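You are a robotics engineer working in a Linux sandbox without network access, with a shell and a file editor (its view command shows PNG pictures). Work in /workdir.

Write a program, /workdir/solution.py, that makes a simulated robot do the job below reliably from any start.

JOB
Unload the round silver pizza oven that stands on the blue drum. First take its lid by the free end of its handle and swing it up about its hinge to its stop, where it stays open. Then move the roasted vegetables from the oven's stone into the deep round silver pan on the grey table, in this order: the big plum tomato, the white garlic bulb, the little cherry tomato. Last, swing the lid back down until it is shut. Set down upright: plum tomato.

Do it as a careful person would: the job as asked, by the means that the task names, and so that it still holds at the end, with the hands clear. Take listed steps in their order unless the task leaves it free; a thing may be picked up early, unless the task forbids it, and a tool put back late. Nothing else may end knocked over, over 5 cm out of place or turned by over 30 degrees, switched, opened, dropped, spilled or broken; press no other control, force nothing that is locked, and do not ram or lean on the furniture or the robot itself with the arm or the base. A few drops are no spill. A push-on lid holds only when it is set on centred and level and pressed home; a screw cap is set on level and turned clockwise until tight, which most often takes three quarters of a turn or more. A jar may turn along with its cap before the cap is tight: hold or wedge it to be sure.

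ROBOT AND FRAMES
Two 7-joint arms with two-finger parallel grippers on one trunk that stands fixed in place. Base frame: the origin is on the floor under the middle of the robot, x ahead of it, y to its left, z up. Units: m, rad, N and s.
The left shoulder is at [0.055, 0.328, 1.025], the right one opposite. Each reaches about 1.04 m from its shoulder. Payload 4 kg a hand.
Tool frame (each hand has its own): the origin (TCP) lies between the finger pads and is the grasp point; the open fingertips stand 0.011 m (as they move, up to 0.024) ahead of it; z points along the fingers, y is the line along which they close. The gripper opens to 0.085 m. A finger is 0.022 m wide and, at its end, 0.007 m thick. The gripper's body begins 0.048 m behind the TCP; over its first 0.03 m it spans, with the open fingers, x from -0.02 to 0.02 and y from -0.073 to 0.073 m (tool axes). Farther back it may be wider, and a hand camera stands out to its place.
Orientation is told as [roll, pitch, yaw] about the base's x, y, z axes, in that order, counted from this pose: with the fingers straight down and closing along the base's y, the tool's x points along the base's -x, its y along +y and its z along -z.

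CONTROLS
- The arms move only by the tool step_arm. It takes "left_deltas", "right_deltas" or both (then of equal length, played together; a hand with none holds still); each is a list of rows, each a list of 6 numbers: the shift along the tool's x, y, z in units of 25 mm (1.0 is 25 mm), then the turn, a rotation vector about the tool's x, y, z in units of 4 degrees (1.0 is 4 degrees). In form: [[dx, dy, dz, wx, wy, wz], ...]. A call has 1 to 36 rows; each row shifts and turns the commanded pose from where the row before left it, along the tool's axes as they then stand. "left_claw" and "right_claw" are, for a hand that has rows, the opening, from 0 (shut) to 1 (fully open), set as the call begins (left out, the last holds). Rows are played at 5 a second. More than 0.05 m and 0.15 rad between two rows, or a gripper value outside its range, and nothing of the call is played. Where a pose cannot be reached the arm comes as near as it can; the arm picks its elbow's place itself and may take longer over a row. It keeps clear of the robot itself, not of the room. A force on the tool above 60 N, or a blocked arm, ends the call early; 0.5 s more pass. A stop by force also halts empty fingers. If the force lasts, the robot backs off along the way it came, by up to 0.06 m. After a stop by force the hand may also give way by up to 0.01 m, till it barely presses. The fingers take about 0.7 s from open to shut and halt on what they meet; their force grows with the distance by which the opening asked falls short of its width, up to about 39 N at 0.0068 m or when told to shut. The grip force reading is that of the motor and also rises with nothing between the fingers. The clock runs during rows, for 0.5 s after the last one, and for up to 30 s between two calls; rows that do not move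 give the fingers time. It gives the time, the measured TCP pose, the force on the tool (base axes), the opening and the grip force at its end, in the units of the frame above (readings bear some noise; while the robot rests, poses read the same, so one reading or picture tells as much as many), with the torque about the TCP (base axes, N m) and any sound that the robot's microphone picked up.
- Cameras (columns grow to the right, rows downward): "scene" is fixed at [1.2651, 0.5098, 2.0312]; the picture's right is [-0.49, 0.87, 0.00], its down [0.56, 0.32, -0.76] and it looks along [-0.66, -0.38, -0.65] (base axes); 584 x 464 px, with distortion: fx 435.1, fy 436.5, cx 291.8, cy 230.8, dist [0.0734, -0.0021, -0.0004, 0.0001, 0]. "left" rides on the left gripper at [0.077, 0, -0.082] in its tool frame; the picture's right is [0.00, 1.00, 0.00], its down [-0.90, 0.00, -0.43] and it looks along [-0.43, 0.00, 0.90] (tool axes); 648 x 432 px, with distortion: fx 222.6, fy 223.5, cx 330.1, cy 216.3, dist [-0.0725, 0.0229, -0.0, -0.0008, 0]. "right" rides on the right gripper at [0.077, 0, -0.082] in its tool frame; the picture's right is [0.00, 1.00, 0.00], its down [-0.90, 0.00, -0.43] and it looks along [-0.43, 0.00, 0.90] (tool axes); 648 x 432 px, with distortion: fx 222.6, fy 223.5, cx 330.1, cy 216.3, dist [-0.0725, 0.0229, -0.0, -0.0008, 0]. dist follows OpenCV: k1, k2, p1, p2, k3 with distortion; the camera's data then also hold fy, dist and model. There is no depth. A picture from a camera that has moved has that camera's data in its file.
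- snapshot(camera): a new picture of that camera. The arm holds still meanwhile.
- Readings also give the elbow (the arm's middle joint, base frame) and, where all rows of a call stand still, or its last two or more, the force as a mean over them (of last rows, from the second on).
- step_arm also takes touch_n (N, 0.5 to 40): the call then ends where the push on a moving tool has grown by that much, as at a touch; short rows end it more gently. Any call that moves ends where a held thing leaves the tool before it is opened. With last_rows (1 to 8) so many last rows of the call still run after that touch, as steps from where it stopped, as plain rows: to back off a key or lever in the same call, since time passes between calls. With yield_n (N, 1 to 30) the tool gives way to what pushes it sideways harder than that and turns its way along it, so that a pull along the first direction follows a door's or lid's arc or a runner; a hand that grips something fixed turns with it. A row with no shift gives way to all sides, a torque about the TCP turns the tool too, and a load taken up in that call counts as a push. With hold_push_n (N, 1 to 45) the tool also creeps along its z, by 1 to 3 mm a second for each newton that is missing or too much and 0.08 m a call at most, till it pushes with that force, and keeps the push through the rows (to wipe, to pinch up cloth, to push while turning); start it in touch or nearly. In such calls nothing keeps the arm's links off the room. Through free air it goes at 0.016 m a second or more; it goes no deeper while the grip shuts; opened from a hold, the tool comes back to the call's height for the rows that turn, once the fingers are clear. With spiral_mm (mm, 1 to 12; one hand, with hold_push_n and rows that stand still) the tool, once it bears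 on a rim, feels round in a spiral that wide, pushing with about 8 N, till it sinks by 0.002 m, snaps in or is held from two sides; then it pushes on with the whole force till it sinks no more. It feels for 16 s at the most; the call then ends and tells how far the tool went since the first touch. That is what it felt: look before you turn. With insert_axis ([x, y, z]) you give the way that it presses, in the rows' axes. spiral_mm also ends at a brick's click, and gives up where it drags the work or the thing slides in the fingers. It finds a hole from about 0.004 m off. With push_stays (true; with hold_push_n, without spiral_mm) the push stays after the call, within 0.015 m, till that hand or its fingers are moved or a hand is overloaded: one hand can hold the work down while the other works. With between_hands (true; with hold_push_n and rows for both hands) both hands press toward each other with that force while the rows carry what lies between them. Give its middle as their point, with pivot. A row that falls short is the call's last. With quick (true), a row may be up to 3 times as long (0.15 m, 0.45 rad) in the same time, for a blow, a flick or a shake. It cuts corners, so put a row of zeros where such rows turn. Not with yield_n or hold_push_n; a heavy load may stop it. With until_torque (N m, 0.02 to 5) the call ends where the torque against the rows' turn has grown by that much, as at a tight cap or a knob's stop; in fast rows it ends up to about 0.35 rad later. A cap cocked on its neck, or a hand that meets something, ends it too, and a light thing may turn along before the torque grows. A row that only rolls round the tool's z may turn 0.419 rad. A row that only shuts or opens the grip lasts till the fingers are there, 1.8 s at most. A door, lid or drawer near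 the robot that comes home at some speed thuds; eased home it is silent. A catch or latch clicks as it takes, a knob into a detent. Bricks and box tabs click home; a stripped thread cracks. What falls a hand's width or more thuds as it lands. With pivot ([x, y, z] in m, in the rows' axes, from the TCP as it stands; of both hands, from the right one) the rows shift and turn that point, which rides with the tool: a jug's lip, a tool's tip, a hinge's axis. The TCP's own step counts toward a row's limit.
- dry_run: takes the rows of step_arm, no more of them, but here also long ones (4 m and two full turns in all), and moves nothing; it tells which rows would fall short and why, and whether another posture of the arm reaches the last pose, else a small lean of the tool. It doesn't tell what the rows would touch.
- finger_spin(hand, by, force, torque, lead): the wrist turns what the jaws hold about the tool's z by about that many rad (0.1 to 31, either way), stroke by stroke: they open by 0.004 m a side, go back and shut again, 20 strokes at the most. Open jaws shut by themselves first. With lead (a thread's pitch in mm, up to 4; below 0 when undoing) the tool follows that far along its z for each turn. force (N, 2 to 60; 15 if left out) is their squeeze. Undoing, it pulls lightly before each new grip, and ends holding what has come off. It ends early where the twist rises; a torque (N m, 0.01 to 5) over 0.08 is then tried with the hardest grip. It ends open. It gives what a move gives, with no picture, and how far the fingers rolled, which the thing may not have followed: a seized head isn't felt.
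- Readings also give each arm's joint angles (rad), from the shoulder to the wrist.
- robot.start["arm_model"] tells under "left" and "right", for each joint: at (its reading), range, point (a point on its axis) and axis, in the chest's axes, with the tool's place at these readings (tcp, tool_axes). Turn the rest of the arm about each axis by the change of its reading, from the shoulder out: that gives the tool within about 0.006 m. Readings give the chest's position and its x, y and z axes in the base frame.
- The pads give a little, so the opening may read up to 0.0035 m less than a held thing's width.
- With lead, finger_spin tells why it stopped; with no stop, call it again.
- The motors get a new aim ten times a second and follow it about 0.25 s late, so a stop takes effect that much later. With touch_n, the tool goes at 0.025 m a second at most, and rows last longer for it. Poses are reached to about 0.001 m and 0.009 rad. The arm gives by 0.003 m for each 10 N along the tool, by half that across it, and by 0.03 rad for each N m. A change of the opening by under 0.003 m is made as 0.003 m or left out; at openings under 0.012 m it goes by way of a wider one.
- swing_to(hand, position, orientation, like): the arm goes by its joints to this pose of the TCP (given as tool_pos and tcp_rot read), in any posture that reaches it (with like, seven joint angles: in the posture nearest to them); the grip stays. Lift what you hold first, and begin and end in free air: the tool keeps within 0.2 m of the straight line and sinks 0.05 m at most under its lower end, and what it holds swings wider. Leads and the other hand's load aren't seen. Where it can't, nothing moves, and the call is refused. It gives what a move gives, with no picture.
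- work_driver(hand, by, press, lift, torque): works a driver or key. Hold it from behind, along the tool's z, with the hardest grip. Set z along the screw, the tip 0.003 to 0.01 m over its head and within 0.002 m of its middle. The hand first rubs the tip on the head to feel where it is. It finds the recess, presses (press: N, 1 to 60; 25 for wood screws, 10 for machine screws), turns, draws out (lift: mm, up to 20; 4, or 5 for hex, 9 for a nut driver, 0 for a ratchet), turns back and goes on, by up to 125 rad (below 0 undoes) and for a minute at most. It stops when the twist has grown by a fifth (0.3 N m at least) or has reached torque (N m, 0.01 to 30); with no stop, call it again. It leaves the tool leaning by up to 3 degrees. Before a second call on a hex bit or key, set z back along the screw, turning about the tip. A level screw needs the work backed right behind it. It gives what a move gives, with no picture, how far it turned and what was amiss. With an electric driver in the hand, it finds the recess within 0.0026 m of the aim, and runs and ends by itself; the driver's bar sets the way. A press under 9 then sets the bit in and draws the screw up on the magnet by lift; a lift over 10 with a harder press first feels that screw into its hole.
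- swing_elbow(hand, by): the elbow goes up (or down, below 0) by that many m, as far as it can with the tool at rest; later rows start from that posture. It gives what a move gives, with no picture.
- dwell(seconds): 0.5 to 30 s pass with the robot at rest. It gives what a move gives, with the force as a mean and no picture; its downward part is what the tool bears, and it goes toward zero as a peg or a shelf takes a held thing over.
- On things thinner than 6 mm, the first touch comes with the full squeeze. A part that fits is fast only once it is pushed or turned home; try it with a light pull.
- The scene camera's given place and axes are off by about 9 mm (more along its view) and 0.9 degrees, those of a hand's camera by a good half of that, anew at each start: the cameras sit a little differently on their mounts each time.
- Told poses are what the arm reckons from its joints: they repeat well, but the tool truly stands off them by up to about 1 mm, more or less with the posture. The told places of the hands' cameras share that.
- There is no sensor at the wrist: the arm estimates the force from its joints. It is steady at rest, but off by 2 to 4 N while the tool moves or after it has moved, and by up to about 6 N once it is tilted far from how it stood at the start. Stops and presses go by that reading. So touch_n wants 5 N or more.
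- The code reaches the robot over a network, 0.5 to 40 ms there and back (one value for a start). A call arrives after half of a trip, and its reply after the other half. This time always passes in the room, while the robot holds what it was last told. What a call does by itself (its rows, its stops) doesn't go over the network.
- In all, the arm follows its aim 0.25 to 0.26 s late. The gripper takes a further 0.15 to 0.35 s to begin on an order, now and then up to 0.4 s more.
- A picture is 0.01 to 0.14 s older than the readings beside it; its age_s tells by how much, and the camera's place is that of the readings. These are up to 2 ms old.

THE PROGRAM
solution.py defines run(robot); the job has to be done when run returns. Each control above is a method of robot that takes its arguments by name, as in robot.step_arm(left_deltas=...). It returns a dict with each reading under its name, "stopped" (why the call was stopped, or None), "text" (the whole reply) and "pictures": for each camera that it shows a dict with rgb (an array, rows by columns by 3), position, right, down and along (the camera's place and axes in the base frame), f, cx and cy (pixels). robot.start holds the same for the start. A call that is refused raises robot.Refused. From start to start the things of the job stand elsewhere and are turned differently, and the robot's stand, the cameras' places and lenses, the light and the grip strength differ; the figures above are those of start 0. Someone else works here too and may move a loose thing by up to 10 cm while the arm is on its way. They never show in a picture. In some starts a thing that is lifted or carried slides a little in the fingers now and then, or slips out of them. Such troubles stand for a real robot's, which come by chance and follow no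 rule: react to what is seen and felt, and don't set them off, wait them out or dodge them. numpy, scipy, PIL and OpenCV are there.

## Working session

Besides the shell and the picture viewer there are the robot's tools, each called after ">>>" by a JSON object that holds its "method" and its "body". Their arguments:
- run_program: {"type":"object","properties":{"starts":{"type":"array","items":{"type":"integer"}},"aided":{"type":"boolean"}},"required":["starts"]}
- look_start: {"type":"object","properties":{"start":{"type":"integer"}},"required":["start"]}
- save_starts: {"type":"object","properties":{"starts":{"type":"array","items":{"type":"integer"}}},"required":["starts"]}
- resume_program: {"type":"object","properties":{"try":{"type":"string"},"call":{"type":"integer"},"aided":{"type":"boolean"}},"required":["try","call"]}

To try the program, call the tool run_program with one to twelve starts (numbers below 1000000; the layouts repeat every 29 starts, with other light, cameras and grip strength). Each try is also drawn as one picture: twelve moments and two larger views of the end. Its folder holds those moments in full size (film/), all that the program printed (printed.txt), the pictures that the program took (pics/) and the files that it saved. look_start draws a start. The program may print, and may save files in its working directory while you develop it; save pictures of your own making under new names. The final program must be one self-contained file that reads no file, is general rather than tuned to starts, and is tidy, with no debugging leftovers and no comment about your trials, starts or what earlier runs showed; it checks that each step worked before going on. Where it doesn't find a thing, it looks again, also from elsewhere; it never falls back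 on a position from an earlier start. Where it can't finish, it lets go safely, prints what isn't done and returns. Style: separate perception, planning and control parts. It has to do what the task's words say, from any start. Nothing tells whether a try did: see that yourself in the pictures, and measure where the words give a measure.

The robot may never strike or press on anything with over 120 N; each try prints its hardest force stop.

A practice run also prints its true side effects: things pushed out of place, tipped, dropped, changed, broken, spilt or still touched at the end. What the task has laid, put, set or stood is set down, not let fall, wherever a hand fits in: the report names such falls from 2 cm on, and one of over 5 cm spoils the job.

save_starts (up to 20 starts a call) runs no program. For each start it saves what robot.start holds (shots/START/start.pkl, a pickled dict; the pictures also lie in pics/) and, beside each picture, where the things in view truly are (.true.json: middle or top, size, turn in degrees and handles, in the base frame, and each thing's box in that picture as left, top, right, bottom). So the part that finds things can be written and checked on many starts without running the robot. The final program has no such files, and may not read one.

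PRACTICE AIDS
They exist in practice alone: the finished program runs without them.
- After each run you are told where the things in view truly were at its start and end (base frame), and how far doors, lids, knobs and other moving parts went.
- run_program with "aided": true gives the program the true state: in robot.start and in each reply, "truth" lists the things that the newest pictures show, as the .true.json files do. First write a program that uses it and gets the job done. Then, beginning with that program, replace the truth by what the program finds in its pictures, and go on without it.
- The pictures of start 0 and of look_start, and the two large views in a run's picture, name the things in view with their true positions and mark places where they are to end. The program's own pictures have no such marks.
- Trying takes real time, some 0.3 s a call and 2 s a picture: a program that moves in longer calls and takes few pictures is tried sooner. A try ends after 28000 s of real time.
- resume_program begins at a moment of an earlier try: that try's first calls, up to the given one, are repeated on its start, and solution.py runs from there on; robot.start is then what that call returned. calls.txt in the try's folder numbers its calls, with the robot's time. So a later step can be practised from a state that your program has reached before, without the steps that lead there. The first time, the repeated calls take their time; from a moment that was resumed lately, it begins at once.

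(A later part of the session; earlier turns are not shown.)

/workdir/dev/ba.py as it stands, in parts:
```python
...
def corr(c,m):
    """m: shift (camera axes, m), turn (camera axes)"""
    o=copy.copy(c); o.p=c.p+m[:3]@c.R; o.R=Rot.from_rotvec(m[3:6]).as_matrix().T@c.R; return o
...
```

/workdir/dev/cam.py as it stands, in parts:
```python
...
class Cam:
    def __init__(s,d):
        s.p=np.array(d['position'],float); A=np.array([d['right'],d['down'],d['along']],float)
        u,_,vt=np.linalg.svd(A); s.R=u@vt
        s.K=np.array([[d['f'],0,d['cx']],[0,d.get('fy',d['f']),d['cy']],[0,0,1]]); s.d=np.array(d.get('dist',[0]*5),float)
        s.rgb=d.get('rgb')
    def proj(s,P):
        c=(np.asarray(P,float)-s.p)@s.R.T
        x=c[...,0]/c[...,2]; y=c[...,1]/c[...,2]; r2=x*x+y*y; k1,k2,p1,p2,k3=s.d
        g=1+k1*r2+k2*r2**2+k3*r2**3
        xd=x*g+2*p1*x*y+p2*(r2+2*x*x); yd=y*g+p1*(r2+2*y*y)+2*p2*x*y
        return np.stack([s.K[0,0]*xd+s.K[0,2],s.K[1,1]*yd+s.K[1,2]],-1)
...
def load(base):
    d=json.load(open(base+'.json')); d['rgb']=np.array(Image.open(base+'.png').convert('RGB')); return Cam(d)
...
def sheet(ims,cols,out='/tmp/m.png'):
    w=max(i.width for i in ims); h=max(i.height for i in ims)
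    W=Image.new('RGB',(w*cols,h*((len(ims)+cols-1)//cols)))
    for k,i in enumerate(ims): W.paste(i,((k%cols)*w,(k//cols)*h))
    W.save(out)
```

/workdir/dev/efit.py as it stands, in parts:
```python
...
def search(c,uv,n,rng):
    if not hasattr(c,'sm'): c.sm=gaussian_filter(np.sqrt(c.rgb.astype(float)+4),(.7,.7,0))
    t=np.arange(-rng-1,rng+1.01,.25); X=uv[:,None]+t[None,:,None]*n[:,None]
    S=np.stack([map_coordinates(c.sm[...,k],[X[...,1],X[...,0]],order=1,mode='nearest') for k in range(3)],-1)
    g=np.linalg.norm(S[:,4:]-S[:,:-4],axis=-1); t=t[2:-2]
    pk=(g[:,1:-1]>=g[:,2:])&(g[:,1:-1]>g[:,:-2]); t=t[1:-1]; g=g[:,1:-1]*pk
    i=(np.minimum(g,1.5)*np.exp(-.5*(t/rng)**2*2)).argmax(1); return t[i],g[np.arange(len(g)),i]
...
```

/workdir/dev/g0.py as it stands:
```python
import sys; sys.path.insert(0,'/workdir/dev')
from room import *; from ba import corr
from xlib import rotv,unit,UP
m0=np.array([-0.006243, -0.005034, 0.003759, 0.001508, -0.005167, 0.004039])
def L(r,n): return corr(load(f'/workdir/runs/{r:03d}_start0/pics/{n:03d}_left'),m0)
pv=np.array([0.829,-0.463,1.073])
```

```bash
cd /workdir; cat > dev/t.py <<'E'
from efit import *
from scipy.optimize import least_squares
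import glob,copy
np.set_printoptions(precision=4,suppress=True,linewidth=200)
fs=[f for r in ('003','005') for f in sorted(glob.glob(f'runs/{r}_start0/pics/*_left.png')) if not (r=='005' and f[-12:-9] in('010','034'))]
med=np.median(np.array([np.array(Image.open(f).convert('RGB')) for f in fs]),0)
c=L(3,0); c.rgb=med; t=np.radians(25.5)
c.p=np.array([0.077,0,-0.082]); c.R=np.array([[0,1,0],[-np.cos(t),0,-np.sin(t)],[-np.sin(t),0,np.cos(t)]]); c=corr(c,m0)
def bp(uv,ax,val):
    v=c.ray(uv)[0]; return c.p+v*(val-c.p[ax])/v[ax]
S=[((262,305),(240.5,368),0,-.011),((258,275),(262.3,294),1,-.0426),((251.5,274),(224,335),0,.011),((233,290),(209,334),0,.011),((252.5,272.4),(257,272.4),2,.009),
   ((220,296),(197.5,336),0,.0066),((211,336.4),(221,336.4),0,.011),((152,361.2),(173,354.2),0,.009),((100,378.5),(62,425),0,.011),((114,364.5),(126,358.5),0,.011),((299,417),(322,417),0,.011),((178,351),(187,343.6),0,.018)]
out=[]
for a,b,ax,val in S:
    P=np.array([bp(a,ax,val),bp(b,ax,val)])
    for it in range(3):
        A=[];B=[]
        for sg in (1,-1):
            w=np.linspace(0,1,25); Q=(P[0]+w[:,None]*(P[1]-P[0]))*[1,sg,1]; uv=c.proj(Q); d=np.gradient(uv,axis=0); n=np.c_[-d[:,1],d[:,0]]; n/=np.linalg.norm(n,axis=1,keepdims=True)
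            tt,g=search(c,uv,n,2); B.append((sg,w,uv+tt[:,None]*n,n,g))
        def res(x):
            Pn=x.reshape(2,3)
            return np.concatenate([((c.proj((Pn[0]+w[:,None]*(Pn[1]-Pn[0]))*[1,sg,1])-e)*n).sum(1) for sg,w,e,n,g in B]+[(x-P0)*1500])
        if it==0: P0=P.ravel().copy()
        r=least_squares(res,P.ravel(),loss='soft_l1',f_scale=.3,x_scale=.001); P=r.x.reshape(2,3)
    P=P*[1,-1,1]; uv=c.proj(np.linspace(P[0],P[1],10)); d=np.gradient(uv,axis=0); n=np.c_[-d[:,1],d[:,0]]; n/=np.linalg.norm(n,axis=1,keepdims=True)
    g=med.mean(2); pol=np.sign((map_coordinates(g,(uv+2*n).T[::-1],order=1)-map_coordinates(g,(uv-2*n).T[::-1],order=1)).mean())
    if pol<0: P=P[::-1]
    print(np.round(P*1000,1).ravel().tolist(),',  #',np.mean(r.fun[:25]).round(2),np.mean(r.fun[25:50]).round(2),np.std(r.fun[:50]).round(2))
E
python3 dev/t.py
```

```text
[-10.8, 42.6, 7.3, -10.8, 42.4, -25.2] ,  # 0.2 0.18 0.21
[7.2, 42.3, 9.4, -6.1, 42.5, 10.1] ,  # 0.13 0.11 0.25
[11.7, 43.5, -26.6, 11.3, 43.7, 5.7] ,  # 0.18 0.17 0.16
[11.5, 48.7, -4.9, 11.5, 48.7, -26.4] ,  # 0.19 0.18 0.15
[9.1, 44.9, 9.0, 9.2, 42.7, 9.0] ,  # 0.0 0.03 0.1
[7.3, 55.6, -24.1, 7.0, 55.9, -4.2] ,  # 0.22 0.19 0.32
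[10.9, 47.9, -27.4, 10.9, 44.4, -27.2] ,  # 0.26 0.33 0.15
[9.0, 64.2, -35.0, 8.8, 58.7, -32.8] ,  # 0.12 0.12 0.25
[12.0, 72.3, -50.8, 13.7, 71.8, -41.3] ,  # 0.25 0.28 0.39
[11.1, 73.6, -37.5, 11.2, 71.5, -35.6] ,  # -0.19 -0.21 0.21
[11.0, 14.6, -49.6, 11.0, 8.7, -49.5] ,  # 0.25 0.25 0.0
[14.0, 55.7, -37.1, 15.2, 52.4, -34.7] ,  # 0.49 0.62 0.43
```

>>> {"method": "save_starts", "body": {"starts": [55,84,113,142,125,148,200,201,202,203,204,205,207,208,209,210,211,213,214,215]}}

```text
shots/55: start.pkl, pics/000_scene.true.json, pics/000_right.true.json, pics/000_left.true.json
shots/84: start.pkl, pics/000_scene.true.json, pics/000_right.true.json, pics/000_left.true.json
shots/113: start.pkl, pics/000_scene.true.json, pics/000_right.true.json, pics/000_left.true.json
shots/142: start.pkl, pics/000_scene.true.json, pics/000_right.true.json, pics/000_left.true.json
shots/125: start.pkl, pics/000_scene.true.json, pics/000_right.true.json, pics/000_left.true.json
shots/148: start.pkl, pics/000_scene.true.json, pics/000_right.true.json, pics/000_left.true.json
shots/200: start.pkl, pics/000_scene.true.json, pics/000_right.true.json, pics/000_left.true.json
shots/201: start.pkl, pics/000_scene.true.json, pics/000_right.true.json, pics/000_left.true.json
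shots/202: start.pkl, pics/000_scene.true.json, pics/000_right.true.json, pics/000_left.true.json
shots/203: start.pkl, pics/000_scene.true.json, pics/000_right.true.json, pics/000_left.true.json
shots/204: start.pkl, pics/000_scene.true.json, pics/000_right.true.json, pics/000_left.true.json
shots/205: start.pkl, pics/000_scene.true.json, pics/000_right.true.json, pics/000_left.true.json
shots/207: start.pkl, pics/000_scene.true.json, pics/000_right.true.json, pics/000_left.true.json
shots/208: start.pkl, pics/000_scene.true.json, pics/000_right.true.json, pics/000_left.true.json
shots/209: start.pkl, pics/000_scene.true.json, pics/000_right.true.json, pics/000_left.true.json
shots/210: start.pkl, pics/000_scene.true.json, pics/000_right.true.json, pics/000_left.true.json
shots/211: start.pkl, pics/000_scene.true.json, pics/000_right.true.json, pics/000_left.true.json
shots/213: start.pkl, pics/000_scene.true.json, pics/000_right.true.json, pics/000_left.true.json
shots/214: start.pkl, pics/000_scene.true.json, pics/000_right.true.json, pics/000_left.true.json
shots/215: start.pkl, pics/000_scene.true.json, pics/000_right.true.json, pics/000_left.true.json
```

```bash
cd /workdir; cat > dev/p1_model.py <<'E'
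"""Unload the pizza oven: open its lid, move three vegetables to the pan, shut the lid.

The file has four parts: the shapes of the things, perception, planning and control.
Lengths are in metres and angles in radians; poses are in the robot's base frame.
"""
import copy
from dataclasses import dataclass, field

import cv2
import numpy as np
from scipy.optimize import least_squares
from scipy.spatial.transform import Rotation

# ======================================================================================
# Shapes of the things
# ======================================================================================

UP = np.array([0.0, 0.0, 1.0])

# The oven, in its own frame: origin on the floor under its axis, x to its front, z up.
HINGE = np.array([-0.269, 0.0, 1.073])
LID_STOP = np.radians(58.0)
LID_RADIUS, LID_FOOT = 0.252, 1.089
LID_SHOULDER_RADIUS, LID_SHOULDER_HEIGHT, LID_ROUNDING = 0.206, 1.173, 0.046
LID_TOP = LID_SHOULDER_HEIGHT + LID_ROUNDING
LID_RIM_RADIUS, LID_RIM_HEIGHT = 0.268, 1.075
LID_VENTS = np.array([[-0.185, y, LID_TOP] for y in (-0.07, 0.0, 0.07)])
HANDLE_ROOT = np.array([0.2787, -0.136, 1.0405])
HANDLE_END = np.array([0.3604, -0.136, 1.020])
HANDLE_RADIUS = 0.0135
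LABEL = np.array([0.225, 0.0, 0.935])
STONE_RADIUS, STONE_HEIGHT = 0.205, 1.044
FLANGE_INNER, FLANGE_OUTER, FLANGE_HEIGHT = 0.221, 0.246, 1.068
DRUM_RADIUS, DRUM_HEIGHT = 0.30, 0.88

PAN_RADIUS, PAN_RIM_HEIGHT, PAN_FLOOR = 0.178, 0.936, 0.908
TABLE_HEIGHT = 0.905


@dataclass(frozen=True)
class Kind:
    """A kind of vegetable; its body is close to an ellipsoid that rests on its foot."""
    name: str
    red: bool
    radius: float
    waist: float        # height of the widest part above the foot
    height: float       # with the stem
    upright: bool = False


PLUM = Kind("plum tomato", True, 0.0245, 0.024, 0.053, upright=True)
GARLIC = Kind("garlic bulb", False, 0.028, 0.017, 0.051)
CHERRY = Kind("cherry tomato", True, 0.015, 0.0135, 0.033)
VEGETABLES = (PLUM, GARLIC, CHERRY)


def unit(v):
    v = np.asarray(v, float)
    return v / np.maximum(np.linalg.norm(v, axis=-1, keepdims=True), 1e-12)


def turn(axis, angle):
    """Rotation matrix (or a stack of them) about an axis."""
    vector = unit(axis) * np.asarray(angle, float)[..., None]
    return Rotation.from_rotvec(vector.reshape(-1, 3)).as_matrix().reshape(vector.shape + (3,))


def frame(z, y):
    """Axes (as columns) with the given z and a y as near as may be to the given one."""
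    z = unit(z)
    y = unit(y - z * np.sum(y * z, axis=-1, keepdims=True))
    return np.stack([np.cross(y, z), y, z], axis=-1)


def heading(angle):
    angle = np.asarray(angle, float)
    return np.stack([np.cos(angle), np.sin(angle), np.zeros_like(angle)], axis=-1)


def level(point, height):
    """The point(s) moved to a height."""
    point = np.asarray(point, float)
    return np.concatenate([point[..., :2], np.full(point.shape[:-1] + (1,), height)], axis=-1)


def flat_distance(a, b):
    return np.linalg.norm(np.asarray(a)[..., :2] - np.asarray(b)[..., :2], axis=-1)


class Oven:
    """Where the oven stands and which way it faces."""

    def __init__(self, x, y, yaw):
        self.place = np.array([x, y, yaw], float)
        self.centre = np.array([x, y, 0.0])
        self.axes = turn(UP, yaw)
        self.front = self.axes[:, 0]
        self.hinge_axis = -self.axes[:, 1]
        self.hinge = self.point(HINGE)

    def point(self, local):
        return self.centre + np.asarray(local) @ self.axes.T

    def swung(self, points, angle):
        """Where points of the shut lid go when it is raised by the angle."""
        return self.hinge + (points - self.hinge) @ turn(self.hinge_axis, angle).T

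    def lid_point(self, local, angle):
        return self.swung(self.point(local), angle)

    def lid_angle(self, point, local):
        """The lid's angle that brings its point `local` nearest to `point`."""
        now, shut = point - self.hinge, local - HINGE
        return np.arctan2(now[2], now @ self.front) - np.arctan2(shut[2], shut[0])

E
cat > dev/p2_percep.py <<'E'

# ======================================================================================
# Perception
# ======================================================================================

# The hand camera as designed, and straight edges of one open finger (mm), in the tool frame.
# Walking along an edge, the picture is brighter on the right.
CAMERA_PLACE = np.array([0.077, 0.0, -0.082])
CAMERA_AXES = frame([-0.4305, 0.0, 0.9026], np.array([-1.0, 0.0, 0.0]))
FINGER_EDGES = 0.001 * np.array([
    [-10.8, 42.6, 7.3, -10.8, 42.4, -25.2], [7.2, 42.3, 9.4, -6.1, 42.5, 10.1],
    [11.7, 43.5, -26.6, 11.3, 43.7, 5.7], [11.5, 48.7, -4.9, 11.5, 48.7, -26.4],
    [9.1, 44.9, 9.0, 9.2, 42.7, 9.0], [7.3, 55.6, -24.1, 7.0, 55.9, -4.2],
    [10.9, 47.9, -27.4, 10.9, 44.4, -27.2], [9.0, 64.2, -35.0, 8.8, 58.7, -32.8],
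    [12.0, 72.3, -50.8, 13.7, 71.8, -41.3], [11.1, 73.6, -37.5, 11.2, 71.5, -35.6],
    [11.0, 14.6, -49.6, 11.0, 8.7, -49.5]]).reshape(-1, 2, 3)
FINGER_OUTLINE = 0.001 * np.array([
    [13, 41, 12], [13, 52, 12], [9, 60, -4], [9, 62, -25], [13, 78, -34], [13, 78, -58],
    [-12, 22, -58], [-12, 40, -30], [-12, 40, 12]])
FULL_GAP = 0.085


class View:
    """A picture with its camera. `axes` has the columns right, down and along."""

    def __init__(self, picture, gap=None):
        self.rgb = np.asarray(picture["rgb"])
        self.size = np.array(self.rgb.shape[1::-1])
        self.position = np.array(picture["position"], float)
        self.axes = Rotation.from_matrix(
            np.column_stack([picture[k] for k in ("right", "down", "along")])).as_matrix()
        self.focal = np.array([picture["f"], picture.get("fy", picture["f"])])
        self.middle = np.array([picture["cx"], picture["cy"]])
        self.distortion = np.array(picture.get("dist", np.zeros(5)), float)
        self.gap = gap
        self.tone = np.sqrt(self.rgb.astype(np.float32) + 4.0)
        self.smooth = cv2.GaussianBlur(self.tone, (0, 0), 0.8)
        self.hidden = np.zeros(self.rgb.shape[:2], np.uint8)

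    def placed(self, position, axes):
        other = copy.copy(self)
        other.position, other.axes = position, axes
        return other

    def corrected(self, mount):
        """The view with its camera shifted and turned by `mount`, in the camera's own axes."""
        return self.placed(self.position + self.axes @ mount[:3],
                           self.axes @ Rotation.from_rotvec(mount[3:]).as_matrix())

    def on_hand(self, mount):
        """The corrected view of a hand camera, with the fingers marked as hiding the scene."""
        view = self.corrected(mount)
        view.hidden = np.zeros_like(self.hidden)
        inside = self.placed(CAMERA_PLACE, CAMERA_AXES).corrected(mount)
        closing = FULL_GAP - min(self.gap, FULL_GAP)
        drawn_in = np.array([0.0, -closing / 2, 0.013 * np.sqrt(closing / FULL_GAP)])
        for side in (1, -1):
            outline = inside.project((FINGER_OUTLINE + drawn_in) * [1, side, 1])
            cv2.fillPoly(view.hidden, [outline.round().astype(np.int32)], 1)
        view.hidden[int(inside.project(np.array([0.013, 0.0, -0.048]))[1]):] = 1
        return view

    def depth(self, points):
        return (points - self.position) @ self.axes[:, 2]

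    def project(self, points):
        local = (points - self.position) @ self.axes
        flat = np.clip(local[..., :2] / np.maximum(local[..., 2:], 1e-3), -3.0, 3.0)
        x, y = flat[..., 0], flat[..., 1]
        r2 = x * x + y * y
        k1, k2, p1, p2, k3 = self.distortion
        gain = 1 + r2 * (k1 + r2 * (k2 + r2 * k3))
        bent = np.stack([x * gain + 2 * p1 * x * y + p2 * (r2 + 2 * x * x),
                         y * gain + 2 * p2 * x * y + p1 * (r2 + 2 * y * y)], axis=-1)
        return bent * self.focal + self.middle

    def rays(self, pixels):
        pixels = np.asarray(pixels, float)
        flat = cv2.undistortPointsIter(
            ((pixels - self.middle) / self.focal).reshape(-1, 1, 2), np.eye(3), self.distortion,
            None, None, (cv2.TERM_CRITERIA_COUNT, 20, 0)).reshape(pixels.shape)
        return unit(flat @ self.axes[:, :2].T + self.axes[:, 2])

    def at_height(self, pixels, height):
        rays = self.rays(pixels)
        return self.position + rays * (height - self.position[2]) / rays[..., 2:]

    def shows(self, points, margin=3):
        pixels = self.project(points)
        inside = np.all((pixels > margin) & (pixels < self.size - 1 - margin), axis=-1)
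        return inside & (self.depth(points) > 0.03) & (pick(self.hidden, pixels) == 0)


def pick(image, pixels):
    """The values of the nearest pixels."""
    columns = np.clip(pixels[..., 0] + 0.5, 0, image.shape[1] - 1).astype(int)
    rows = np.clip(pixels[..., 1] + 0.5, 0, image.shape[0] - 1).astype(int)
    return image[rows, columns]


def sample(image, pixels):
    """Interpolated values at a two-dimensional array of pixels."""
    return cv2.remap(image, pixels.astype(np.float32), None, cv2.INTER_LINEAR,
                     borderMode=cv2.BORDER_REPLICATE)


def normals_of(pixels):
    """Unit normals, to the right of the way, of curves given as pixels along axis -2."""
    way = unit(np.gradient(pixels, axis=-2))
    return np.stack([-way[..., 1], way[..., 0]], axis=-1)


def edge_field(view, blur):
    """Per pixel, the edge's strength (0 to 1) times the cosine and sine of twice its angle."""
    tone = cv2.GaussianBlur(view.tone, (0, 0), blur)
    gx, gy = cv2.Scharr(tone, cv2.CV_32F, 1, 0) / 32, cv2.Scharr(tone, cv2.CV_32F, 0, 1) / 32
    double = np.stack([(gx * gx - gy * gy).sum(-1), (2 * gx * gy).sum(-1)], axis=-1)
    return double / (np.linalg.norm(double, axis=-1, keepdims=True) + (0.3 / blur) ** 2)


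def edge_votes(view, edges, curves):
    """How well each point of the curves lies along an edge (-1 to 1), and which are in view."""
    pixels = view.project(curves)
    normal, edge = normals_of(pixels), pick(edges, pixels)
    vote = (edge[..., 0] * (normal[..., 0] ** 2 - normal[..., 1] ** 2)
            + edge[..., 1] * 2 * normal[..., 0] * normal[..., 1])
    shown = view.shows(curves)
    return np.where(vote > 0, vote ** 3, vote / 3) * shown, shown


def nearest_edges(view, pixels, normals, reach, signed):
    """For each pixel the offset along its normal to the likeliest edge, and that edge's contrast."""
    offsets = np.arange(-reach - 1.0, reach + 1.01, 0.25)
    line = sample(view.smooth, pixels[:, None] + offsets[:, None] * normals[:, None])
    step = line[:, 6:] - line[:, :-6]
    contrast = step.sum(-1) / np.sqrt(3) if signed else np.linalg.norm(step, axis=-1)
    before, here, after = contrast[:, :-2], contrast[:, 1:-1], contrast[:, 2:]
    peak = here * ((here >= before) & (here > after))
    offsets = offsets[4:-4]
    best = np.argmax(np.minimum(peak, 2.0) * np.exp(-(offsets / reach) ** 2), axis=1)
    rows = np.arange(len(best))
    bend = np.minimum(before + after - 2 * here, -1e-6)[rows, best]
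    return offsets[best] + 0.125 * (before - after)[rows, best] / bend, peak[rows, best]


def fit_edges(model, guess, spread, reaches, signed=False):
    """Adjust parameters until the model's curves lie on the pictures' edges.

    model(parameters) gives a list of (view, curve); `spread` is how far each parameter may be
    off its guess. Returns the parameters and, per curve, the counts (on an edge, in view).
    """
    guess, spread = np.asarray(guess, float), np.asarray(spread, float)
    best = guess.copy()
    for reach in reaches:
        matches, shown = [], []
        for view, curve in model(best):
            pixels = view.project(curve)
            normals = normals_of(pixels)
            offset, contrast = nearest_edges(view, pixels, normals, reach, signed)
            shown.append(view.shows(curve))
            good = shown[-1] & (contrast > 0.25)
            matches.append((good, (pixels + offset[:, None] * normals)[good], normals[good]))

        def misses(parameters):
            return [np.sum((view.project(curve[good]) - edge) * normals, axis=1)
                    for (view, curve), (good, edge, normals) in zip(model(parameters), matches)]

        def residuals(parameters):
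            miss = np.concatenate(misses(parameters)) / (reach / 4)
            return np.concatenate([np.sign(miss) * np.sqrt(np.log1p(miss ** 2)),
                                   (parameters - guess) / spread])

        best = least_squares(residuals, best, x_scale=spread, max_nfev=15).x
    return best, np.array([(np.sum(np.abs(miss) < 1.0), np.sum(seen))
                           for miss, seen in zip(misses(best), shown)])


def support(counts, least=1):
    """The share of the points in view that lie on an edge."""
    found, shown = counts.sum(axis=0)
    return found / max(shown, least)


# ---- outlines of the things, as a camera at `eye` sees them ----

def circle(centre, radius, height, count=120, start=0.0, sweep=2 * np.pi):
    angles = np.asarray(start)[..., None] + np.asarray(sweep)[..., None] * np.arange(count) / count
    return level(centre, height)[..., None, :] + radius * heading(angles)


def near_arc(centre, radius, height, eye, count):
    """The part of a circle on an upright cylinder that faces the camera."""
    way = eye - centre
    half = 0.9 * np.arccos(np.clip(radius / flat_distance(eye, centre), 0.0, 0.9))
    return circle(centre, radius, height, count, np.arctan2(way[..., 1], way[..., 0]) - half, 2 * half)


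def dome_outline(centre, eye, count):
    """Where the rounded shoulder of the shut lid stands against what is behind it."""
    way = eye - centre
    distance = np.maximum(flat_distance(eye, centre), 1e-3)[..., None]
    rise = eye[2] - LID_SHOULDER_HEIGHT
    side = np.arccos(np.minimum(LID_RADIUS / distance, 1.0))
    over = rise > LID_ROUNDING
    share = np.linspace(0.0, 1.0, count)
    around = side + share * (2 * np.pi - 2 * side) if over else (2 * share - 1) * side
    out = distance * np.cos(around) - LID_SHOULDER_RADIUS
    lean = np.arccos(np.minimum(LID_ROUNDING / np.hypot(out, rise), 1.0))
    slope = np.arctan2(rise, out) + (-lean if over else lean)
    radial = heading(np.arctan2(way[..., 1], way[..., 0])[..., None] + around)
    return (level(centre, LID_SHOULDER_HEIGHT)[..., None, :]
            + (LID_SHOULDER_RADIUS + LID_ROUNDING * np.cos(slope))[..., None] * radial
            + LID_ROUNDING * np.sin(slope)[..., None] * UP)


def cylinder_outline(start, end, radius, eye, count=24):
    """The two sides and the two end rims of a cylinder."""
    axis = unit(end - start)
    off = eye - start - axis * ((eye - start) @ axis)
    towards = unit(off)
    across = np.cross(axis, towards)
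    side = np.arccos(min(radius / max(np.linalg.norm(off), 1e-6), 1.0))
    curves = [np.linspace(start, end, count) + radius * (np.cos(side) * towards + sign * np.sin(side) * across)
              for sign in (1, -1)]
    for point, outward in ((start, -axis), (end, axis)):
        sweep = np.pi if (eye - point) @ outward > 0 else side
        angles = np.linspace(-sweep, sweep, count)[:, None] * 0.92
        curves.append(point + radius * (np.cos(angles) * towards + np.sin(angles) * across))
    return curves


def handle_outline(oven, angle, eye):
    return cylinder_outline(oven.lid_point(HANDLE_ROOT, angle), oven.lid_point(HANDLE_END, angle),
                            HANDLE_RADIUS, eye)


def shut_lid_outline(centre, eye, count=60):
    return [dome_outline(centre, eye, count),
            near_arc(centre, LID_RIM_RADIUS, LID_RIM_HEIGHT, eye, count // 2)]


# ---- the hand cameras ----

def calibrate_mount(views):
    """How a hand's camera sits on its mount, from the open fingers in its own pictures."""
    views = [view.placed(CAMERA_PLACE, CAMERA_AXES) for view in views]
    share = np.linspace(0.0, 1.0, 12)[:, None]
    finger = FINGER_EDGES[:, :1] + share * (FINGER_EDGES[:, 1:] - FINGER_EDGES[:, :1])
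    curves = np.concatenate([finger * [1, -1, 1], finger[:, ::-1]])
    steps = np.arange(-0.016, 0.0161, 0.0008)
    shifts = np.stack(np.meshgrid(steps, steps, steps[::2]), axis=-1).reshape(-1, 3)
    pixels = views[0].project(curves[:, 1::3] - (shifts @ CAMERA_AXES.T)[:, None, None])
    normals = normals_of(views[0].project(curves))[:, 1::3]
    votes = 0.0
    for view in views:
        grey = cv2.GaussianBlur(view.tone.mean(axis=2), (0, 0), 1.3)
        slope = np.stack(np.gradient(grey)[::-1], axis=-1)
        slope /= np.linalg.norm(slope, axis=-1, keepdims=True) + 0.15
        votes = votes + np.sum(pick(slope, pixels) * normals, axis=(1, 2, 3))

    def model(mount):
        return [(seen, curve) for seen in (view.corrected(mount) for view in views) for curve in curves]

    guess = np.concatenate([shifts[np.argmax(votes)], np.zeros(3)])
    mount, counts = fit_edges(model, guess, [0.005] * 3 + [0.008] * 3, (3, 2, 1.5), signed=True)
    return mount, support(counts)


# ---- the oven ----

def colour_maps(view):
    """Per pixel, from 0 to 1: how far from grey, how blue and how red."""
    r, g, b = np.moveaxis(cv2.GaussianBlur(view.rgb, (0, 0), 1.2).astype(np.float32) + 6, -1, 0)
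    most, least = np.maximum(np.maximum(r, g), b), np.minimum(np.minimum(r, g), b)
    return (np.clip(4 * (1 - least / most) - 1, 0, 1), np.clip(2 * np.log(b / r) - 0.6, 0, 1),
            np.clip(2.5 * np.log(r / np.maximum(g, b)) - 1, 0, 1))


def best_places(places, scores, apart, count):
    """The best-scoring places that lie apart from each other."""
    scores, chosen = scores.copy(), []
    while len(chosen) < count and np.isfinite(scores.max()):
        index = np.argmax(scores)
        chosen.append((places[index], scores[index]))
        scores[flat_distance(places, places[index]) < apart] = -np.inf
    return chosen


def floor_grid(middle, reach, step):
    steps = np.arange(-reach, reach + step / 2, step)
    return level(middle, 0.0) + level(np.stack(np.meshgrid(steps, steps), axis=-1).reshape(-1, 2), 0.0)


def lid_scores(view, centres, blur):
    """How much the picture looks like the shut lid over the blue drum, for each centre."""
    edges = edge_field(view, blur)
    coloured, blue, _ = colour_maps(view)
    votes, shown = (np.concatenate(parts, axis=-1) for parts in zip(*(
        edge_votes(view, edges, curve) for curve in shut_lid_outline(centres, view.position))))
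    top = np.concatenate([circle(centres, radius, LID_TOP, 12) for radius in (0.06, 0.12, 0.17)], axis=-2)
    rough = np.linalg.norm(edge_field(view, 3.0), axis=-1)
    drum = near_arc(centres, 0.285, 0.82, view.position, 12)

    def mean(image, points):
        seen = view.shows(points)
        return np.sum(pick(image, view.project(points)) * seen, axis=-1) / (seen.sum(axis=-1) + 4)

    return (votes.sum(axis=-1) / (0.6 * shown.sum(axis=-1) + 0.4 * shown.shape[-1])
            - 0.5 * mean(coloured + 0.5 * rough, top) + 0.15 * mean(blue, drum))


def facing_scores(view, centre, yaws):
    """How well the handle, the vents and the red label fit, for each way the oven may face."""
    grey = view.smooth.mean(axis=2)
    edges = edge_field(view, 1.2)
    _, _, red = colour_maps(view)
    pixel_size = np.linalg.norm(view.position - level(centre, LID_TOP)) / view.focal[0]
    width = 2 * int(0.02 / pixel_size) + 3
    spots = cv2.dilate(np.clip((cv2.morphologyEx(grey, cv2.MORPH_BLACKHAT, np.ones((width, width))) - 0.8) / 2,
                               0, 1), np.ones((width // 2, width // 2)))
    scores = np.zeros(len(yaws))
    for index, yaw in enumerate(yaws):
        oven = Oven(centre[0], centre[1], yaw)
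        vents, label = oven.point(LID_VENTS), oven.point(LABEL + np.outer([-0.04, 0, 0.04], [0, 1, 0]))
        if view.position[2] > LID_TOP + 0.1:
            scores[index] += np.sum(pick(spots, view.project(vents)) * view.shows(vents)) / 3
        if (view.position - label[1]) @ oven.front > 0:
            scores[index] += np.mean(pick(red, view.project(label)) * view.shows(label))
        sleeve = np.array(handle_outline(oven, 0.0, view.position))
        slack = floor_grid(np.zeros(3), 0.008, 0.004)[:, None, None]
        votes, _ = edge_votes(view, edges, sleeve + slack)
        bright = np.median(pick(grey, view.project(sleeve[:2].mean(axis=0) + slack[:, 0])), axis=1) / np.median(grey)
        scores[index] += 1.5 * np.max(np.prod(np.clip(votes[:, :2].mean(axis=2) + 0.1, 0, 1), axis=1) ** 0.5
                                      * (0.6 + 0.4 * votes[:, 3].mean(axis=1)) * np.clip(bright, 0, 1.2) ** 2 / 1.44)
    return scores


def spot_oven(view):
    """Likely places of the shut oven in one picture, as (score, oven), the best first."""
    centres = floor_grid(np.array([0.3, 0.0, 0.0]), 1.2, 0.012)
    centres = centres[(flat_distance(centres, np.zeros(3)) > 0.45) & (flat_distance(centres, np.zeros(3)) < 1.4)]
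    centres = centres[view.shows(level(centres, LID_TOP), margin=-150)]
    if not len(centres):
        return []
    yaws, found = np.radians(np.arange(0.0, 360.0, 1.5)), []
    for centre, _ in best_places(centres, lid_scores(view, centres, 2.0), 0.1, 3):
        near = floor_grid(centre, 0.015, 0.003)
        centre, score = best_places(near, lid_scores(view, near, 1.2), 0.0, 1)[0]
        facing = facing_scores(view, centre, yaws)
        for way, fits in best_places(heading(yaws), facing, 0.3, 2):
            found.append((score + 0.3 * fits, Oven(centre[0], centre[1], np.arctan2(way[1], way[0]))))
    return sorted(found, key=lambda entry: -entry[0])

E
cat > dev/build.sh <<'E'
cd /workdir; cat dev/p1_model.py dev/p2_percep.py $(ls dev/p3_plan.py dev/p4_ctrl.py 2>/dev/null) > dev/sol.py
E
sh dev/build.sh
cat > dev/tt.py <<'E'
import pickle,glob,json,time,sys,numpy as np
from sol import *
np.set_printoptions(precision=3,suppress=True,linewidth=200)
def starts(): return sorted(int(p.split('/')[-1]) for p in glob.glob('/workdir/shots/*'))
def st(s): return pickle.load(open(f'/workdir/shots/{s}/start.pkl','rb'))
def truth(s):
    T={}
    for c in ('left','right','scene'):
        T.update({x['name']:x for x in json.load(open(f'/workdir/shots/{s}/pics/000_{c}.true.json'))['things']})
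    return T
def oven_of(l):
    yaw=np.arctan2(l['axis'][1],l['axis'][0])+np.pi/2; yaw=np.radians(127)+np.round((yaw-np.radians(127))/(np.pi/4))*np.pi/4
    c=np.array(l['pivot'])+0.269*heading(yaw); return Oven(c[0],c[1],yaw)
def true_oven(s): return oven_of(truth(s)['pizza oven lid'])
def wrap(a): return (a+np.pi)%(2*np.pi)-np.pi
def pic(base):
    from PIL import Image
    d=json.load(open(base+'.json')); d['rgb']=np.array(Image.open(base+'.png').convert('RGB')); return d
def draw(v,curves,k=1.0,box=None,text=''):
    from PIL import Image,ImageDraw
    rgb=v.rgb.copy(); rgb[v.hidden>0]=rgb[v.hidden>0]*np.array([1,.6,1])+np.array([0,0,0])
    box=box or (0,0,*v.size); x0,y0,x1,y1=[int(b) for b in box]
    im=Image.fromarray(rgb).crop((x0,y0,x1,y1)).resize((int((x1-x0)*k),int((y1-y0)*k)),Image.BICUBIC); d=ImageDraw.Draw(im)
    for P,col in curves:
        P=np.asarray(P).reshape(-1,3); P=P[v.depth(P)>.02]
        for u,w in (v.project(P)-[x0,y0]+.5)*k: d.rectangle([u-.7,w-.7,u+.7,w+.7],fill=col)
    d.text((3,3),text,fill='yellow'); return im
from cam import sheet
E
cat > dev/t.py <<'E'
from tt import *
for s in starts()[:16]:
    S=st(s); o=''
    for h in ('left','right'):
        t=time.time(); m,sup=calibrate_mount([View(S['pictures'][h],.085)]); o+=f' {m[:3]*1e3} {np.degrees(m[3:]).round(2)} {sup:.2f} {time.time()-t:.1f}s |'
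    print(s,o)
E
python3 dev/t.py
```

```text
0  [-9.524 -7.861 -7.988] [-1.24 -0.09 -0.79] 0.27 0.8s | [12.965 16.406  1.633] [-0.14  0.3  -0.03] 0.30 0.5s |
1  [ 14.974  -7.685 -16.914] [-0.73 -0.04  1.26] 0.28 0.5s | [-13.106  13.471  13.215] [ 0.36  0.71 -0.6 ] 0.19 0.5s |
2  [ 11.618 -13.278  -4.413] [-0.79 -0.46  0.09] 0.25 0.7s | [10.872 12.131 -8.354] [ 0.89  0.41 -0.11] 0.32 0.5s |
3  [-10.553  11.862   9.697] [ 0.34 -0.4   0.73] 0.25 0.5s | [-6.527 -2.748  0.192] [-0.02 -0.13 -0.16] 0.19 0.5s |
4  [ 7.002 -1.691  4.891] [-0.71 -0.15 -0.37] 0.21 0.7s | [ 2.948 -8.631  1.358] [-1.41  0.01  0.03] 0.20 0.5s |
5  [-7.696 -6.256 -9.677] [-0.74 -0.   -0.37] 0.28 0.5s | [-15.242  12.622   8.164] [ 0.21  0.73 -0.58] 0.31 0.7s |
6  [-7.695 -7.156  2.027] [-0.61 -0.69  0.37] 0.26 0.5s | [  2.59   -3.203 -10.135] [-0.16  0.06 -0.86] 0.18 0.5s |
7  [15.968 -3.949  1.832] [-0.03 -0.13 -0.06] 0.26 0.5s | [-13.6    -8.97   -3.991] [-0.46  0.11  0.33] 0.29 0.7s |
8  [ 11.997  -9.434 -16.05 ] [ 1.29  0.68 -0.67] 0.30 0.5s | [ 16.151  12.097 -10.035] [0.   0.17 0.53] 0.24 0.5s |
9  [  0.371  -0.599 -12.365] [-0.08  0.15 -0.21] 0.22 0.5s | [-0.416 -4.421  4.28 ] [ 0.18 -0.74  0.42] 0.30 0.7s |
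10  [11.548  9.368  0.251] [ 0.18 -0.79  0.81] 0.28 0.5s | [-7.605 14.798 13.062] [0.02 0.77 0.11] 0.22 0.5s |
11  [15.358 12.832  9.599] [-0.29 -0.5   0.01] 0.27 0.6s | [  0.383 -14.728  -7.234] [ 0.17 -0.2   0.06] 0.33 0.5s |
12  [-4.517  0.872 10.356] [ 0.38 -0.52  0.64] 0.23 0.5s | [-6.391 16.473 12.313] [ 0.75 -0.1  -0.45] 0.29 0.5s |
13  [-4.088 -0.195 -9.304] [-0.5   0.03 -0.22] 0.21 0.6s | [-14.19   14.032   6.602] [0.88 0.31 0.11] 0.34 0.5s |
14  [ 9.411 -1.249  0.328] [-1.36 -0.53  0.45] 0.30 0.5s | [-11.739   7.865 -12.227] [ 0.84 -0.47 -0.52] 0.38 0.6s |
15  [  4.183 -11.669  -1.   ] [-0.82  0.45 -1.35] 0.27 0.7s | [-4.175 -5.6   -7.275] [ 1.73  0.67 -0.21] 0.32 0.5s |
```

```bash
cd /workdir; sed -i 's/curves = np.concatenate(\[finger \* \[1, -1, 1\], finger\[:, ::-1\]\])/curves = np.concatenate([finger, finger[:, ::-1] * [1, -1, 1]])/' dev/p2_percep.py; sh dev/build.sh; python3 dev/t.py; cat > dev/t2.py <<'E'
from tt import *
for s in starts():
    S=st(s); o=true_oven(s); t=time.time(); r=spot_oven(View(S['pictures']['scene']))
    print(s,f'{time.time()-t:.1f}s',' | '.join(f'{sc:.2f} d{flat_distance(c.centre,o.centre)*100:.1f} a{np.degrees(wrap(c.place[2]-o.place[2])):.0f}' for sc,c in r[:3]))
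E
python3 dev/t2.py
```

```text
0  [-6.353 -4.703  3.699] [ 0.31 -0.31  0.18] 0.94 0.7s | [2.883 4.255 6.768] [-0.   -0.38  0.23] 0.97 0.5s |
1  [-1.878 -1.189  4.08 ] [ 0.37  0.15 -0.21] 0.94 0.4s | [5.516 1.986 3.778] [ 0.49 -0.11  0.48] 1.00 0.4s |
2  [-4.282 -1.387  7.031] [ 0.21 -0.07  0.04] 0.96 0.4s | [ 0.791 -3.126  6.5  ] [-0.14 -0.3   0.46] 0.90 0.6s |
3  [-5.691 -3.455  2.385] [-0.13 -0.13  0.7 ] 0.80 0.5s | [-5.923  1.356  8.605] [ 0.12 -0.13 -0.26] 0.93 0.4s |
4  [ 0.754 -1.416 10.301] [-0.18  0.34 -0.64] 0.98 0.4s | [ 3.43  -0.634  1.302] [ 0.22 -0.33  0.2 ] 0.99 0.6s |
5  [ 2.96  -0.649 -1.075] [-0.45 -0.32 -0.27] 0.93 0.4s | [ 2.873  1.738 -5.75 ] [0.41 0.07 0.53] 0.94 0.5s |
6  [ 0.517  1.434 -5.365] [-0.24  0.1  -0.14] 0.97 0.4s | [-4.059  0.887 -1.826] [ 0.25 -0.67  0.61] 0.94 0.5s |
7  [ 2.161 -1.916  3.179] [0.4  0.16 0.04] 0.94 0.4s | [2.048 3.78  2.982] [0.2  0.28 0.68] 0.89 0.5s |
8  [-4.259 -1.572 10.147] [-0.23 -0.38  0.06] 0.96 0.5s | [-1.748 -1.65  -2.167] [-0.16 -0.62  0.06] 0.90 0.4s |
9  [ 1.085 -0.028  4.267] [ 0.14 -0.32 -0.3 ] 0.95 0.6s | [ 4.018 -0.971 -1.23 ] [ 0.9 -0.5  0.2] 0.92 0.5s |
10  [-0.177  1.649 -4.215] [ 0.04 -0.35  0.21] 0.95 0.4s | [ 2.475 -5.528  1.458] [0.35 0.71 0.87] 0.96 0.4s |
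11  [ 0.167  1.039 -1.119] [-0.39 -0.29  0.46] 0.96 0.5s | [0.182 5.822 5.377] [-0.28 -0.12  0.04] 0.96 0.5s |
12  [-1.292  0.504 13.82 ] [0.17 0.06 0.59] 0.94 0.5s | [2.259 5.201 5.756] [0.26 0.04 0.31] 0.88 0.5s |
13  [ 0.262 -0.762 -3.095] [0.25 0.41 0.34] 0.94 0.4s | [ 0.311  4.32  -7.445] [0.27 0.56 0.51] 0.90 0.6s |
14  [ 3.362  2.58  -7.513] [ 0.34 -0.29  0.53] 0.93 0.5s | [ 0.147 -2.116 -0.67 ] [ 0.28  0.27 -0.24] 0.84 0.4s |
15  [-2.969 -1.107 -4.701] [ 0.44  0.07 -0.18] 0.97 0.4s | [-0.425 -1.027 -5.275] [ 0.62 -0.24  0.64] 0.95 0.6s |
0 2.8s 0.96 d1.2 a-1 | 0.67 d1.2 a-105 | 0.48 d13.0 a-139
1 3.3s 0.76 d1.6 a0 | 0.58 d1.6 a-69 | 0.41 d12.5 a-12
2 2.9s 0.57 d3.5 a-1 | 0.39 d3.5 a39 | 0.27 d10.9 a-96
3 3.0s 0.90 d2.1 a-1 | 0.55 d2.1 a-79 | 0.34 d10.7 a63
4 3.2s 0.84 d4.1 a2 | 0.59 d4.1 a-34 | 0.50 d13.2 a-20
5 3.3s 0.69 d1.4 a-9 | 0.64 d1.4 a-100 | 0.46 d12.5 a162
6 2.4s 1.07 d1.7 a-1 | 0.75 d1.7 a48 | 0.33 d52.6 a-138
7 2.8s 0.87 d3.3 a0 | 0.52 d3.3 a-127 | 0.38 d7.1 a-126
8 3.0s 1.19 d1.7 a0 | 0.88 d1.7 a18 | 0.41 d18.6 a135
9 2.6s 0.63 d2.6 a0 | 0.46 d2.6 a-37 | 0.18 d64.4 a57
10 2.6s 0.97 d2.5 a0 | 0.74 d2.5 a122 | 0.23 d74.2 a-64
11 3.7s 0.87 d0.4 a0 | 0.58 d0.4 a38 | 0.49 d13.7 a-55
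12 2.9s 0.96 d0.3 a-1 | 0.78 d0.3 a39 | 0.47 d52.9 a-94
13 2.5s 0.58 d1.4 a0 | 0.44 d1.4 a-54 | 0.24 d56.3 a-4
14 2.6s 0.90 d1.2 a0 | 0.62 d1.2 a59 | 0.24 d61.4 a-6
15 2.9s 0.80 d3.4 a0 | 0.50 d3.4 a29 | 0.22 d50.5 a65
16 3.7s 0.67 d3.2 a3 | 0.56 d3.2 a-90 | 0.51 d51.1 a29
17 2.7s 0.83 d2.0 a0 | 0.52 d2.0 a69 | 0.40 d56.7 a-61
18 3.6s 1.00 d2.1 a0 | 0.72 d2.1 a-19 | 0.25 d19.3 a50
19 2.5s 0.72 d2.0 a-1 | 0.58 d2.0 a51 | 0.24 d60.5 a-140
20 3.2s 0.62 d3.8 a-135 | 0.61 d3.8 a-9 | 0.44 d137.1 a-153
21 2.8s 0.67 d4.5 a0 | 0.50 d4.5 a54 | 0.33 d67.3 a-163
22 2.2s 0.77 d1.6 a0 | 0.74 d1.6 a20 | 0.48 d72.6 a153
23 3.2s 0.86 d2.2 a2 | 0.67 d2.2 a-38 | 0.45 d17.0 a-1
24 3.0s 0.79 d2.5 a0 | 0.52 d2.5 a-24 | 0.45 d15.0 a-135
25 2.9s 0.56 d3.2 a-1 | 0.38 d3.2 a-52 | 0.38 d60.7 a-148
26 3.3s 0.94 d0.9 a-1 | 0.65 d0.9 a25 | 0.49 d147.5 a-103
27 3.3s 0.96 d2.3 a2 | 0.73 d2.3 a-16 | 0.40 d150.2 a-136
28 3.8s 0.73 d2.3 a-3 | 0.47 d2.3 a-84 | 0.40 d129.9 a131
29 3.5s 0.81 d0.7 a-1 | 0.50 d0.7 a69 | 0.49 d8.3 a-132
30 3.0s 1.01 d2.0 a0 | 0.64 d2.0 a20 | 0.45 d14.4 a-99
31 3.0s 0.96 d1.1 a0 | 0.64 d1.1 a20 | 0.51 d52.5 a-72
32 3.4s 1.07 d1.6 a-1 | 0.75 d1.6 a21 | 0.37 d117.5 a147
33 3.1s 0.76 d1.6 a-4 | 0.72 d1.6 a50 | 0.39 d101.0 a-94
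38 2.5s 0.87 d1.4 a-1 | 0.64 d1.4 a32 | 0.42 d95.2 a-66
55 3.7s 0.73 d2.6 a-9 | 0.67 d2.6 a98 | 0.42 d8.5 a-48
61 3.5s 1.16 d2.3 a-4 | 0.86 d2.3 a14 | 0.24 d142.0 a142
67 2.5s 0.94 d1.9 a0 | 0.65 d1.9 a62 | 0.26 d101.8 a98
84 2.6s 0.82 d0.9 a0 | 0.72 d0.9 a23 | 0.29 d125.1 a-63
90 3.4s 1.07 d1.9 a-1 | 0.69 d1.9 a20 | 0.47 d90.6 a-24
96 3.5s 1.01 d3.2 a-3 | 0.86 d3.2 a44 | 0.48 d163.0 a-97
113 2.5s 1.18 d1.8 a0 | 0.79 d1.8 a-18 | 0.28 d11.6 a101
119 4.0s 0.95 d2.3 a-3 | 0.76 d2.3 a18 | 0.37 d182.5 a-61
125 2.7s 0.65 d1.2 a0 | 0.49 d1.2 a80 | 0.36 d95.6 a-63
142 3.4s 0.63 d2.1 a-1 | 0.48 d2.1 a-129 | 0.28 d62.1 a-175
148 3.9s 0.87 d4.4 a2 | 0.46 d4.4 a20 | 0.29 d180.5 a-66
200 2.9s 0.88 d0.9 a0 | 0.75 d0.9 a-93 | 0.46 d88.8 a5
201 2.4s 0.93 d1.1 a-1 | 0.61 d1.1 a72 | 0.55 d48.2 a-156
202 2.7s 0.69 d2.0 a2 | 0.53 d2.0 a47 | 0.34 d102.2 a-75
203 2.7s 1.00 d4.4 a-1 | 0.67 d4.4 a17 | 0.30 d21.4 a72
204 2.9s 0.91 d2.4 a0 | 0.64 d2.4 a-84 | 0.41 d12.4 a-49
205 2.7s 0.96 d1.9 a-1 | 0.59 d1.9 a-24 | 0.41 d8.8 a-87
207 3.4s 0.83 d2.7 a-3 | 0.47 d2.7 a-43 | 0.20 d161.8 a-172
208 2.6s 1.01 d0.9 a0 | 0.78 d0.9 a26 | 0.33 d52.4 a-126
209 2.6s 0.99 d3.8 a20 | 0.96 d3.8 a-1 | 0.44 d70.6 a-38
210 2.4s 1.00 d1.8 a-4 | 0.95 d1.8 a18 | 0.40 d81.4 a72
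211 3.4s 0.92 d4.0 a2 | 0.64 d4.0 a-16 | 0.35 d138.2 a-105
213 3.8s 0.80 d3.4 a-3 | 0.58 d3.4 a53 | 0.53 d10.4 a14
214 4.3s 0.89 d1.7 a-6 | 0.70 d1.7 a45 | 0.44 d56.1 a173
215 3.8s 0.69 d4.7 a-1 | 0.53 d4.7 a50 | 0.45 d19.1 a18
```

```bash
cd /workdir; cat > dev/t.py <<'E'
from tt import *
from PIL import Image
acc=[]
for s in (6,8,12,14,15,17,31,10,7,26,29,38,113,203,209):
    S=st(s); o=true_oven(s); v=View(S['pictures']['scene']); near=floor_grid(o.centre,.05,.002); c=near[lid_scores(v,near,1.2).argmax()]
    o=Oven(c[0],c[1],o.place[2]); g=np.arange(-.25,.25,.001); X,Y=np.meshgrid(g,g)
    im=sample(v.smooth.mean(2),v.project(o.point(np.stack([X,Y,X*0+LID_TOP],-1))))
    bh=cv2.morphologyEx(im,cv2.MORPH_BLACKHAT,np.ones((31,31)))*(np.hypot(X,Y)<.21)
    n,lab,stats,cen=cv2.connectedComponentsWithStats((bh>2).astype(np.uint8)); print(s,[(np.round(cc*.001-.25,3).tolist(),int(a[4])) for cc,a in zip(cen[1:],stats[1:]) if a[4]>50 and cc[0]<150])
from g0 import m0
ims=[]
for r,n in ((5,7),(3,14),(5,52)):
    v=View(pic(f'runs/00{r}_start0/pics/{n:03d}_left'),.085).on_hand(m0); o=true_oven(0)
    A,Z=np.meshgrid(np.arange(-.7,.7,.003),np.arange(1.09,.84,-.0007))
    ims.append(Image.fromarray(sample(v.rgb,v.project(o.point(level(.226*heading(A),0)+Z[...,None]*UP)))))
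sheet(ims,3)
E
python3 dev/t.py
```

```text
6 [([-0.112, -0.112], 181), ([-0.15, -0.047], 202), ([-0.166, 0.029], 189)]
8 [([-0.112, -0.113], 193), ([-0.149, -0.047], 193), ([-0.166, 0.03], 194)]
12 [([-0.115, -0.116], 183), ([-0.152, -0.049], 202), ([-0.17, 0.027], 195)]
14 [([-0.115, -0.113], 187), ([-0.153, -0.046], 201), ([-0.17, 0.031], 191)]
15 [([-0.112, -0.107], 182), ([-0.149, -0.041], 184), ([-0.165, 0.034], 183)]
17 [([-0.106, -0.119], 192), ([-0.144, -0.054], 196), ([-0.162, 0.021], 202)]
31 [([-0.113, -0.118], 195), ([-0.152, -0.05], 213), ([-0.17, 0.027], 217)]
10 [([-0.11, -0.117], 179), ([-0.148, -0.051], 196), ([-0.166, 0.025], 183)]
7 [([-0.108, -0.124], 183), ([-0.145, -0.059], 189), ([-0.162, 0.016], 170)]
26 [([-0.111, -0.117], 207), ([-0.15, -0.05], 209), ([-0.168, 0.027], 205)]
29 [([-0.114, -0.111], 173), ([-0.151, -0.044], 180), ([-0.168, 0.032], 181)]
38 [([-0.111, -0.116], 189), ([-0.149, -0.05], 192), ([-0.166, 0.026], 191)]
113 [([-0.116, -0.115], 126), ([-0.152, -0.048], 156), ([-0.168, 0.027], 125)]
203 [([-0.114, -0.125], 166), ([-0.155, -0.055], 97), ([-0.174, 0.023], 89)]
209 [([-0.118, -0.126], 180), ([-0.16, -0.058], 72), ([-0.179, 0.021], 186)]
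```

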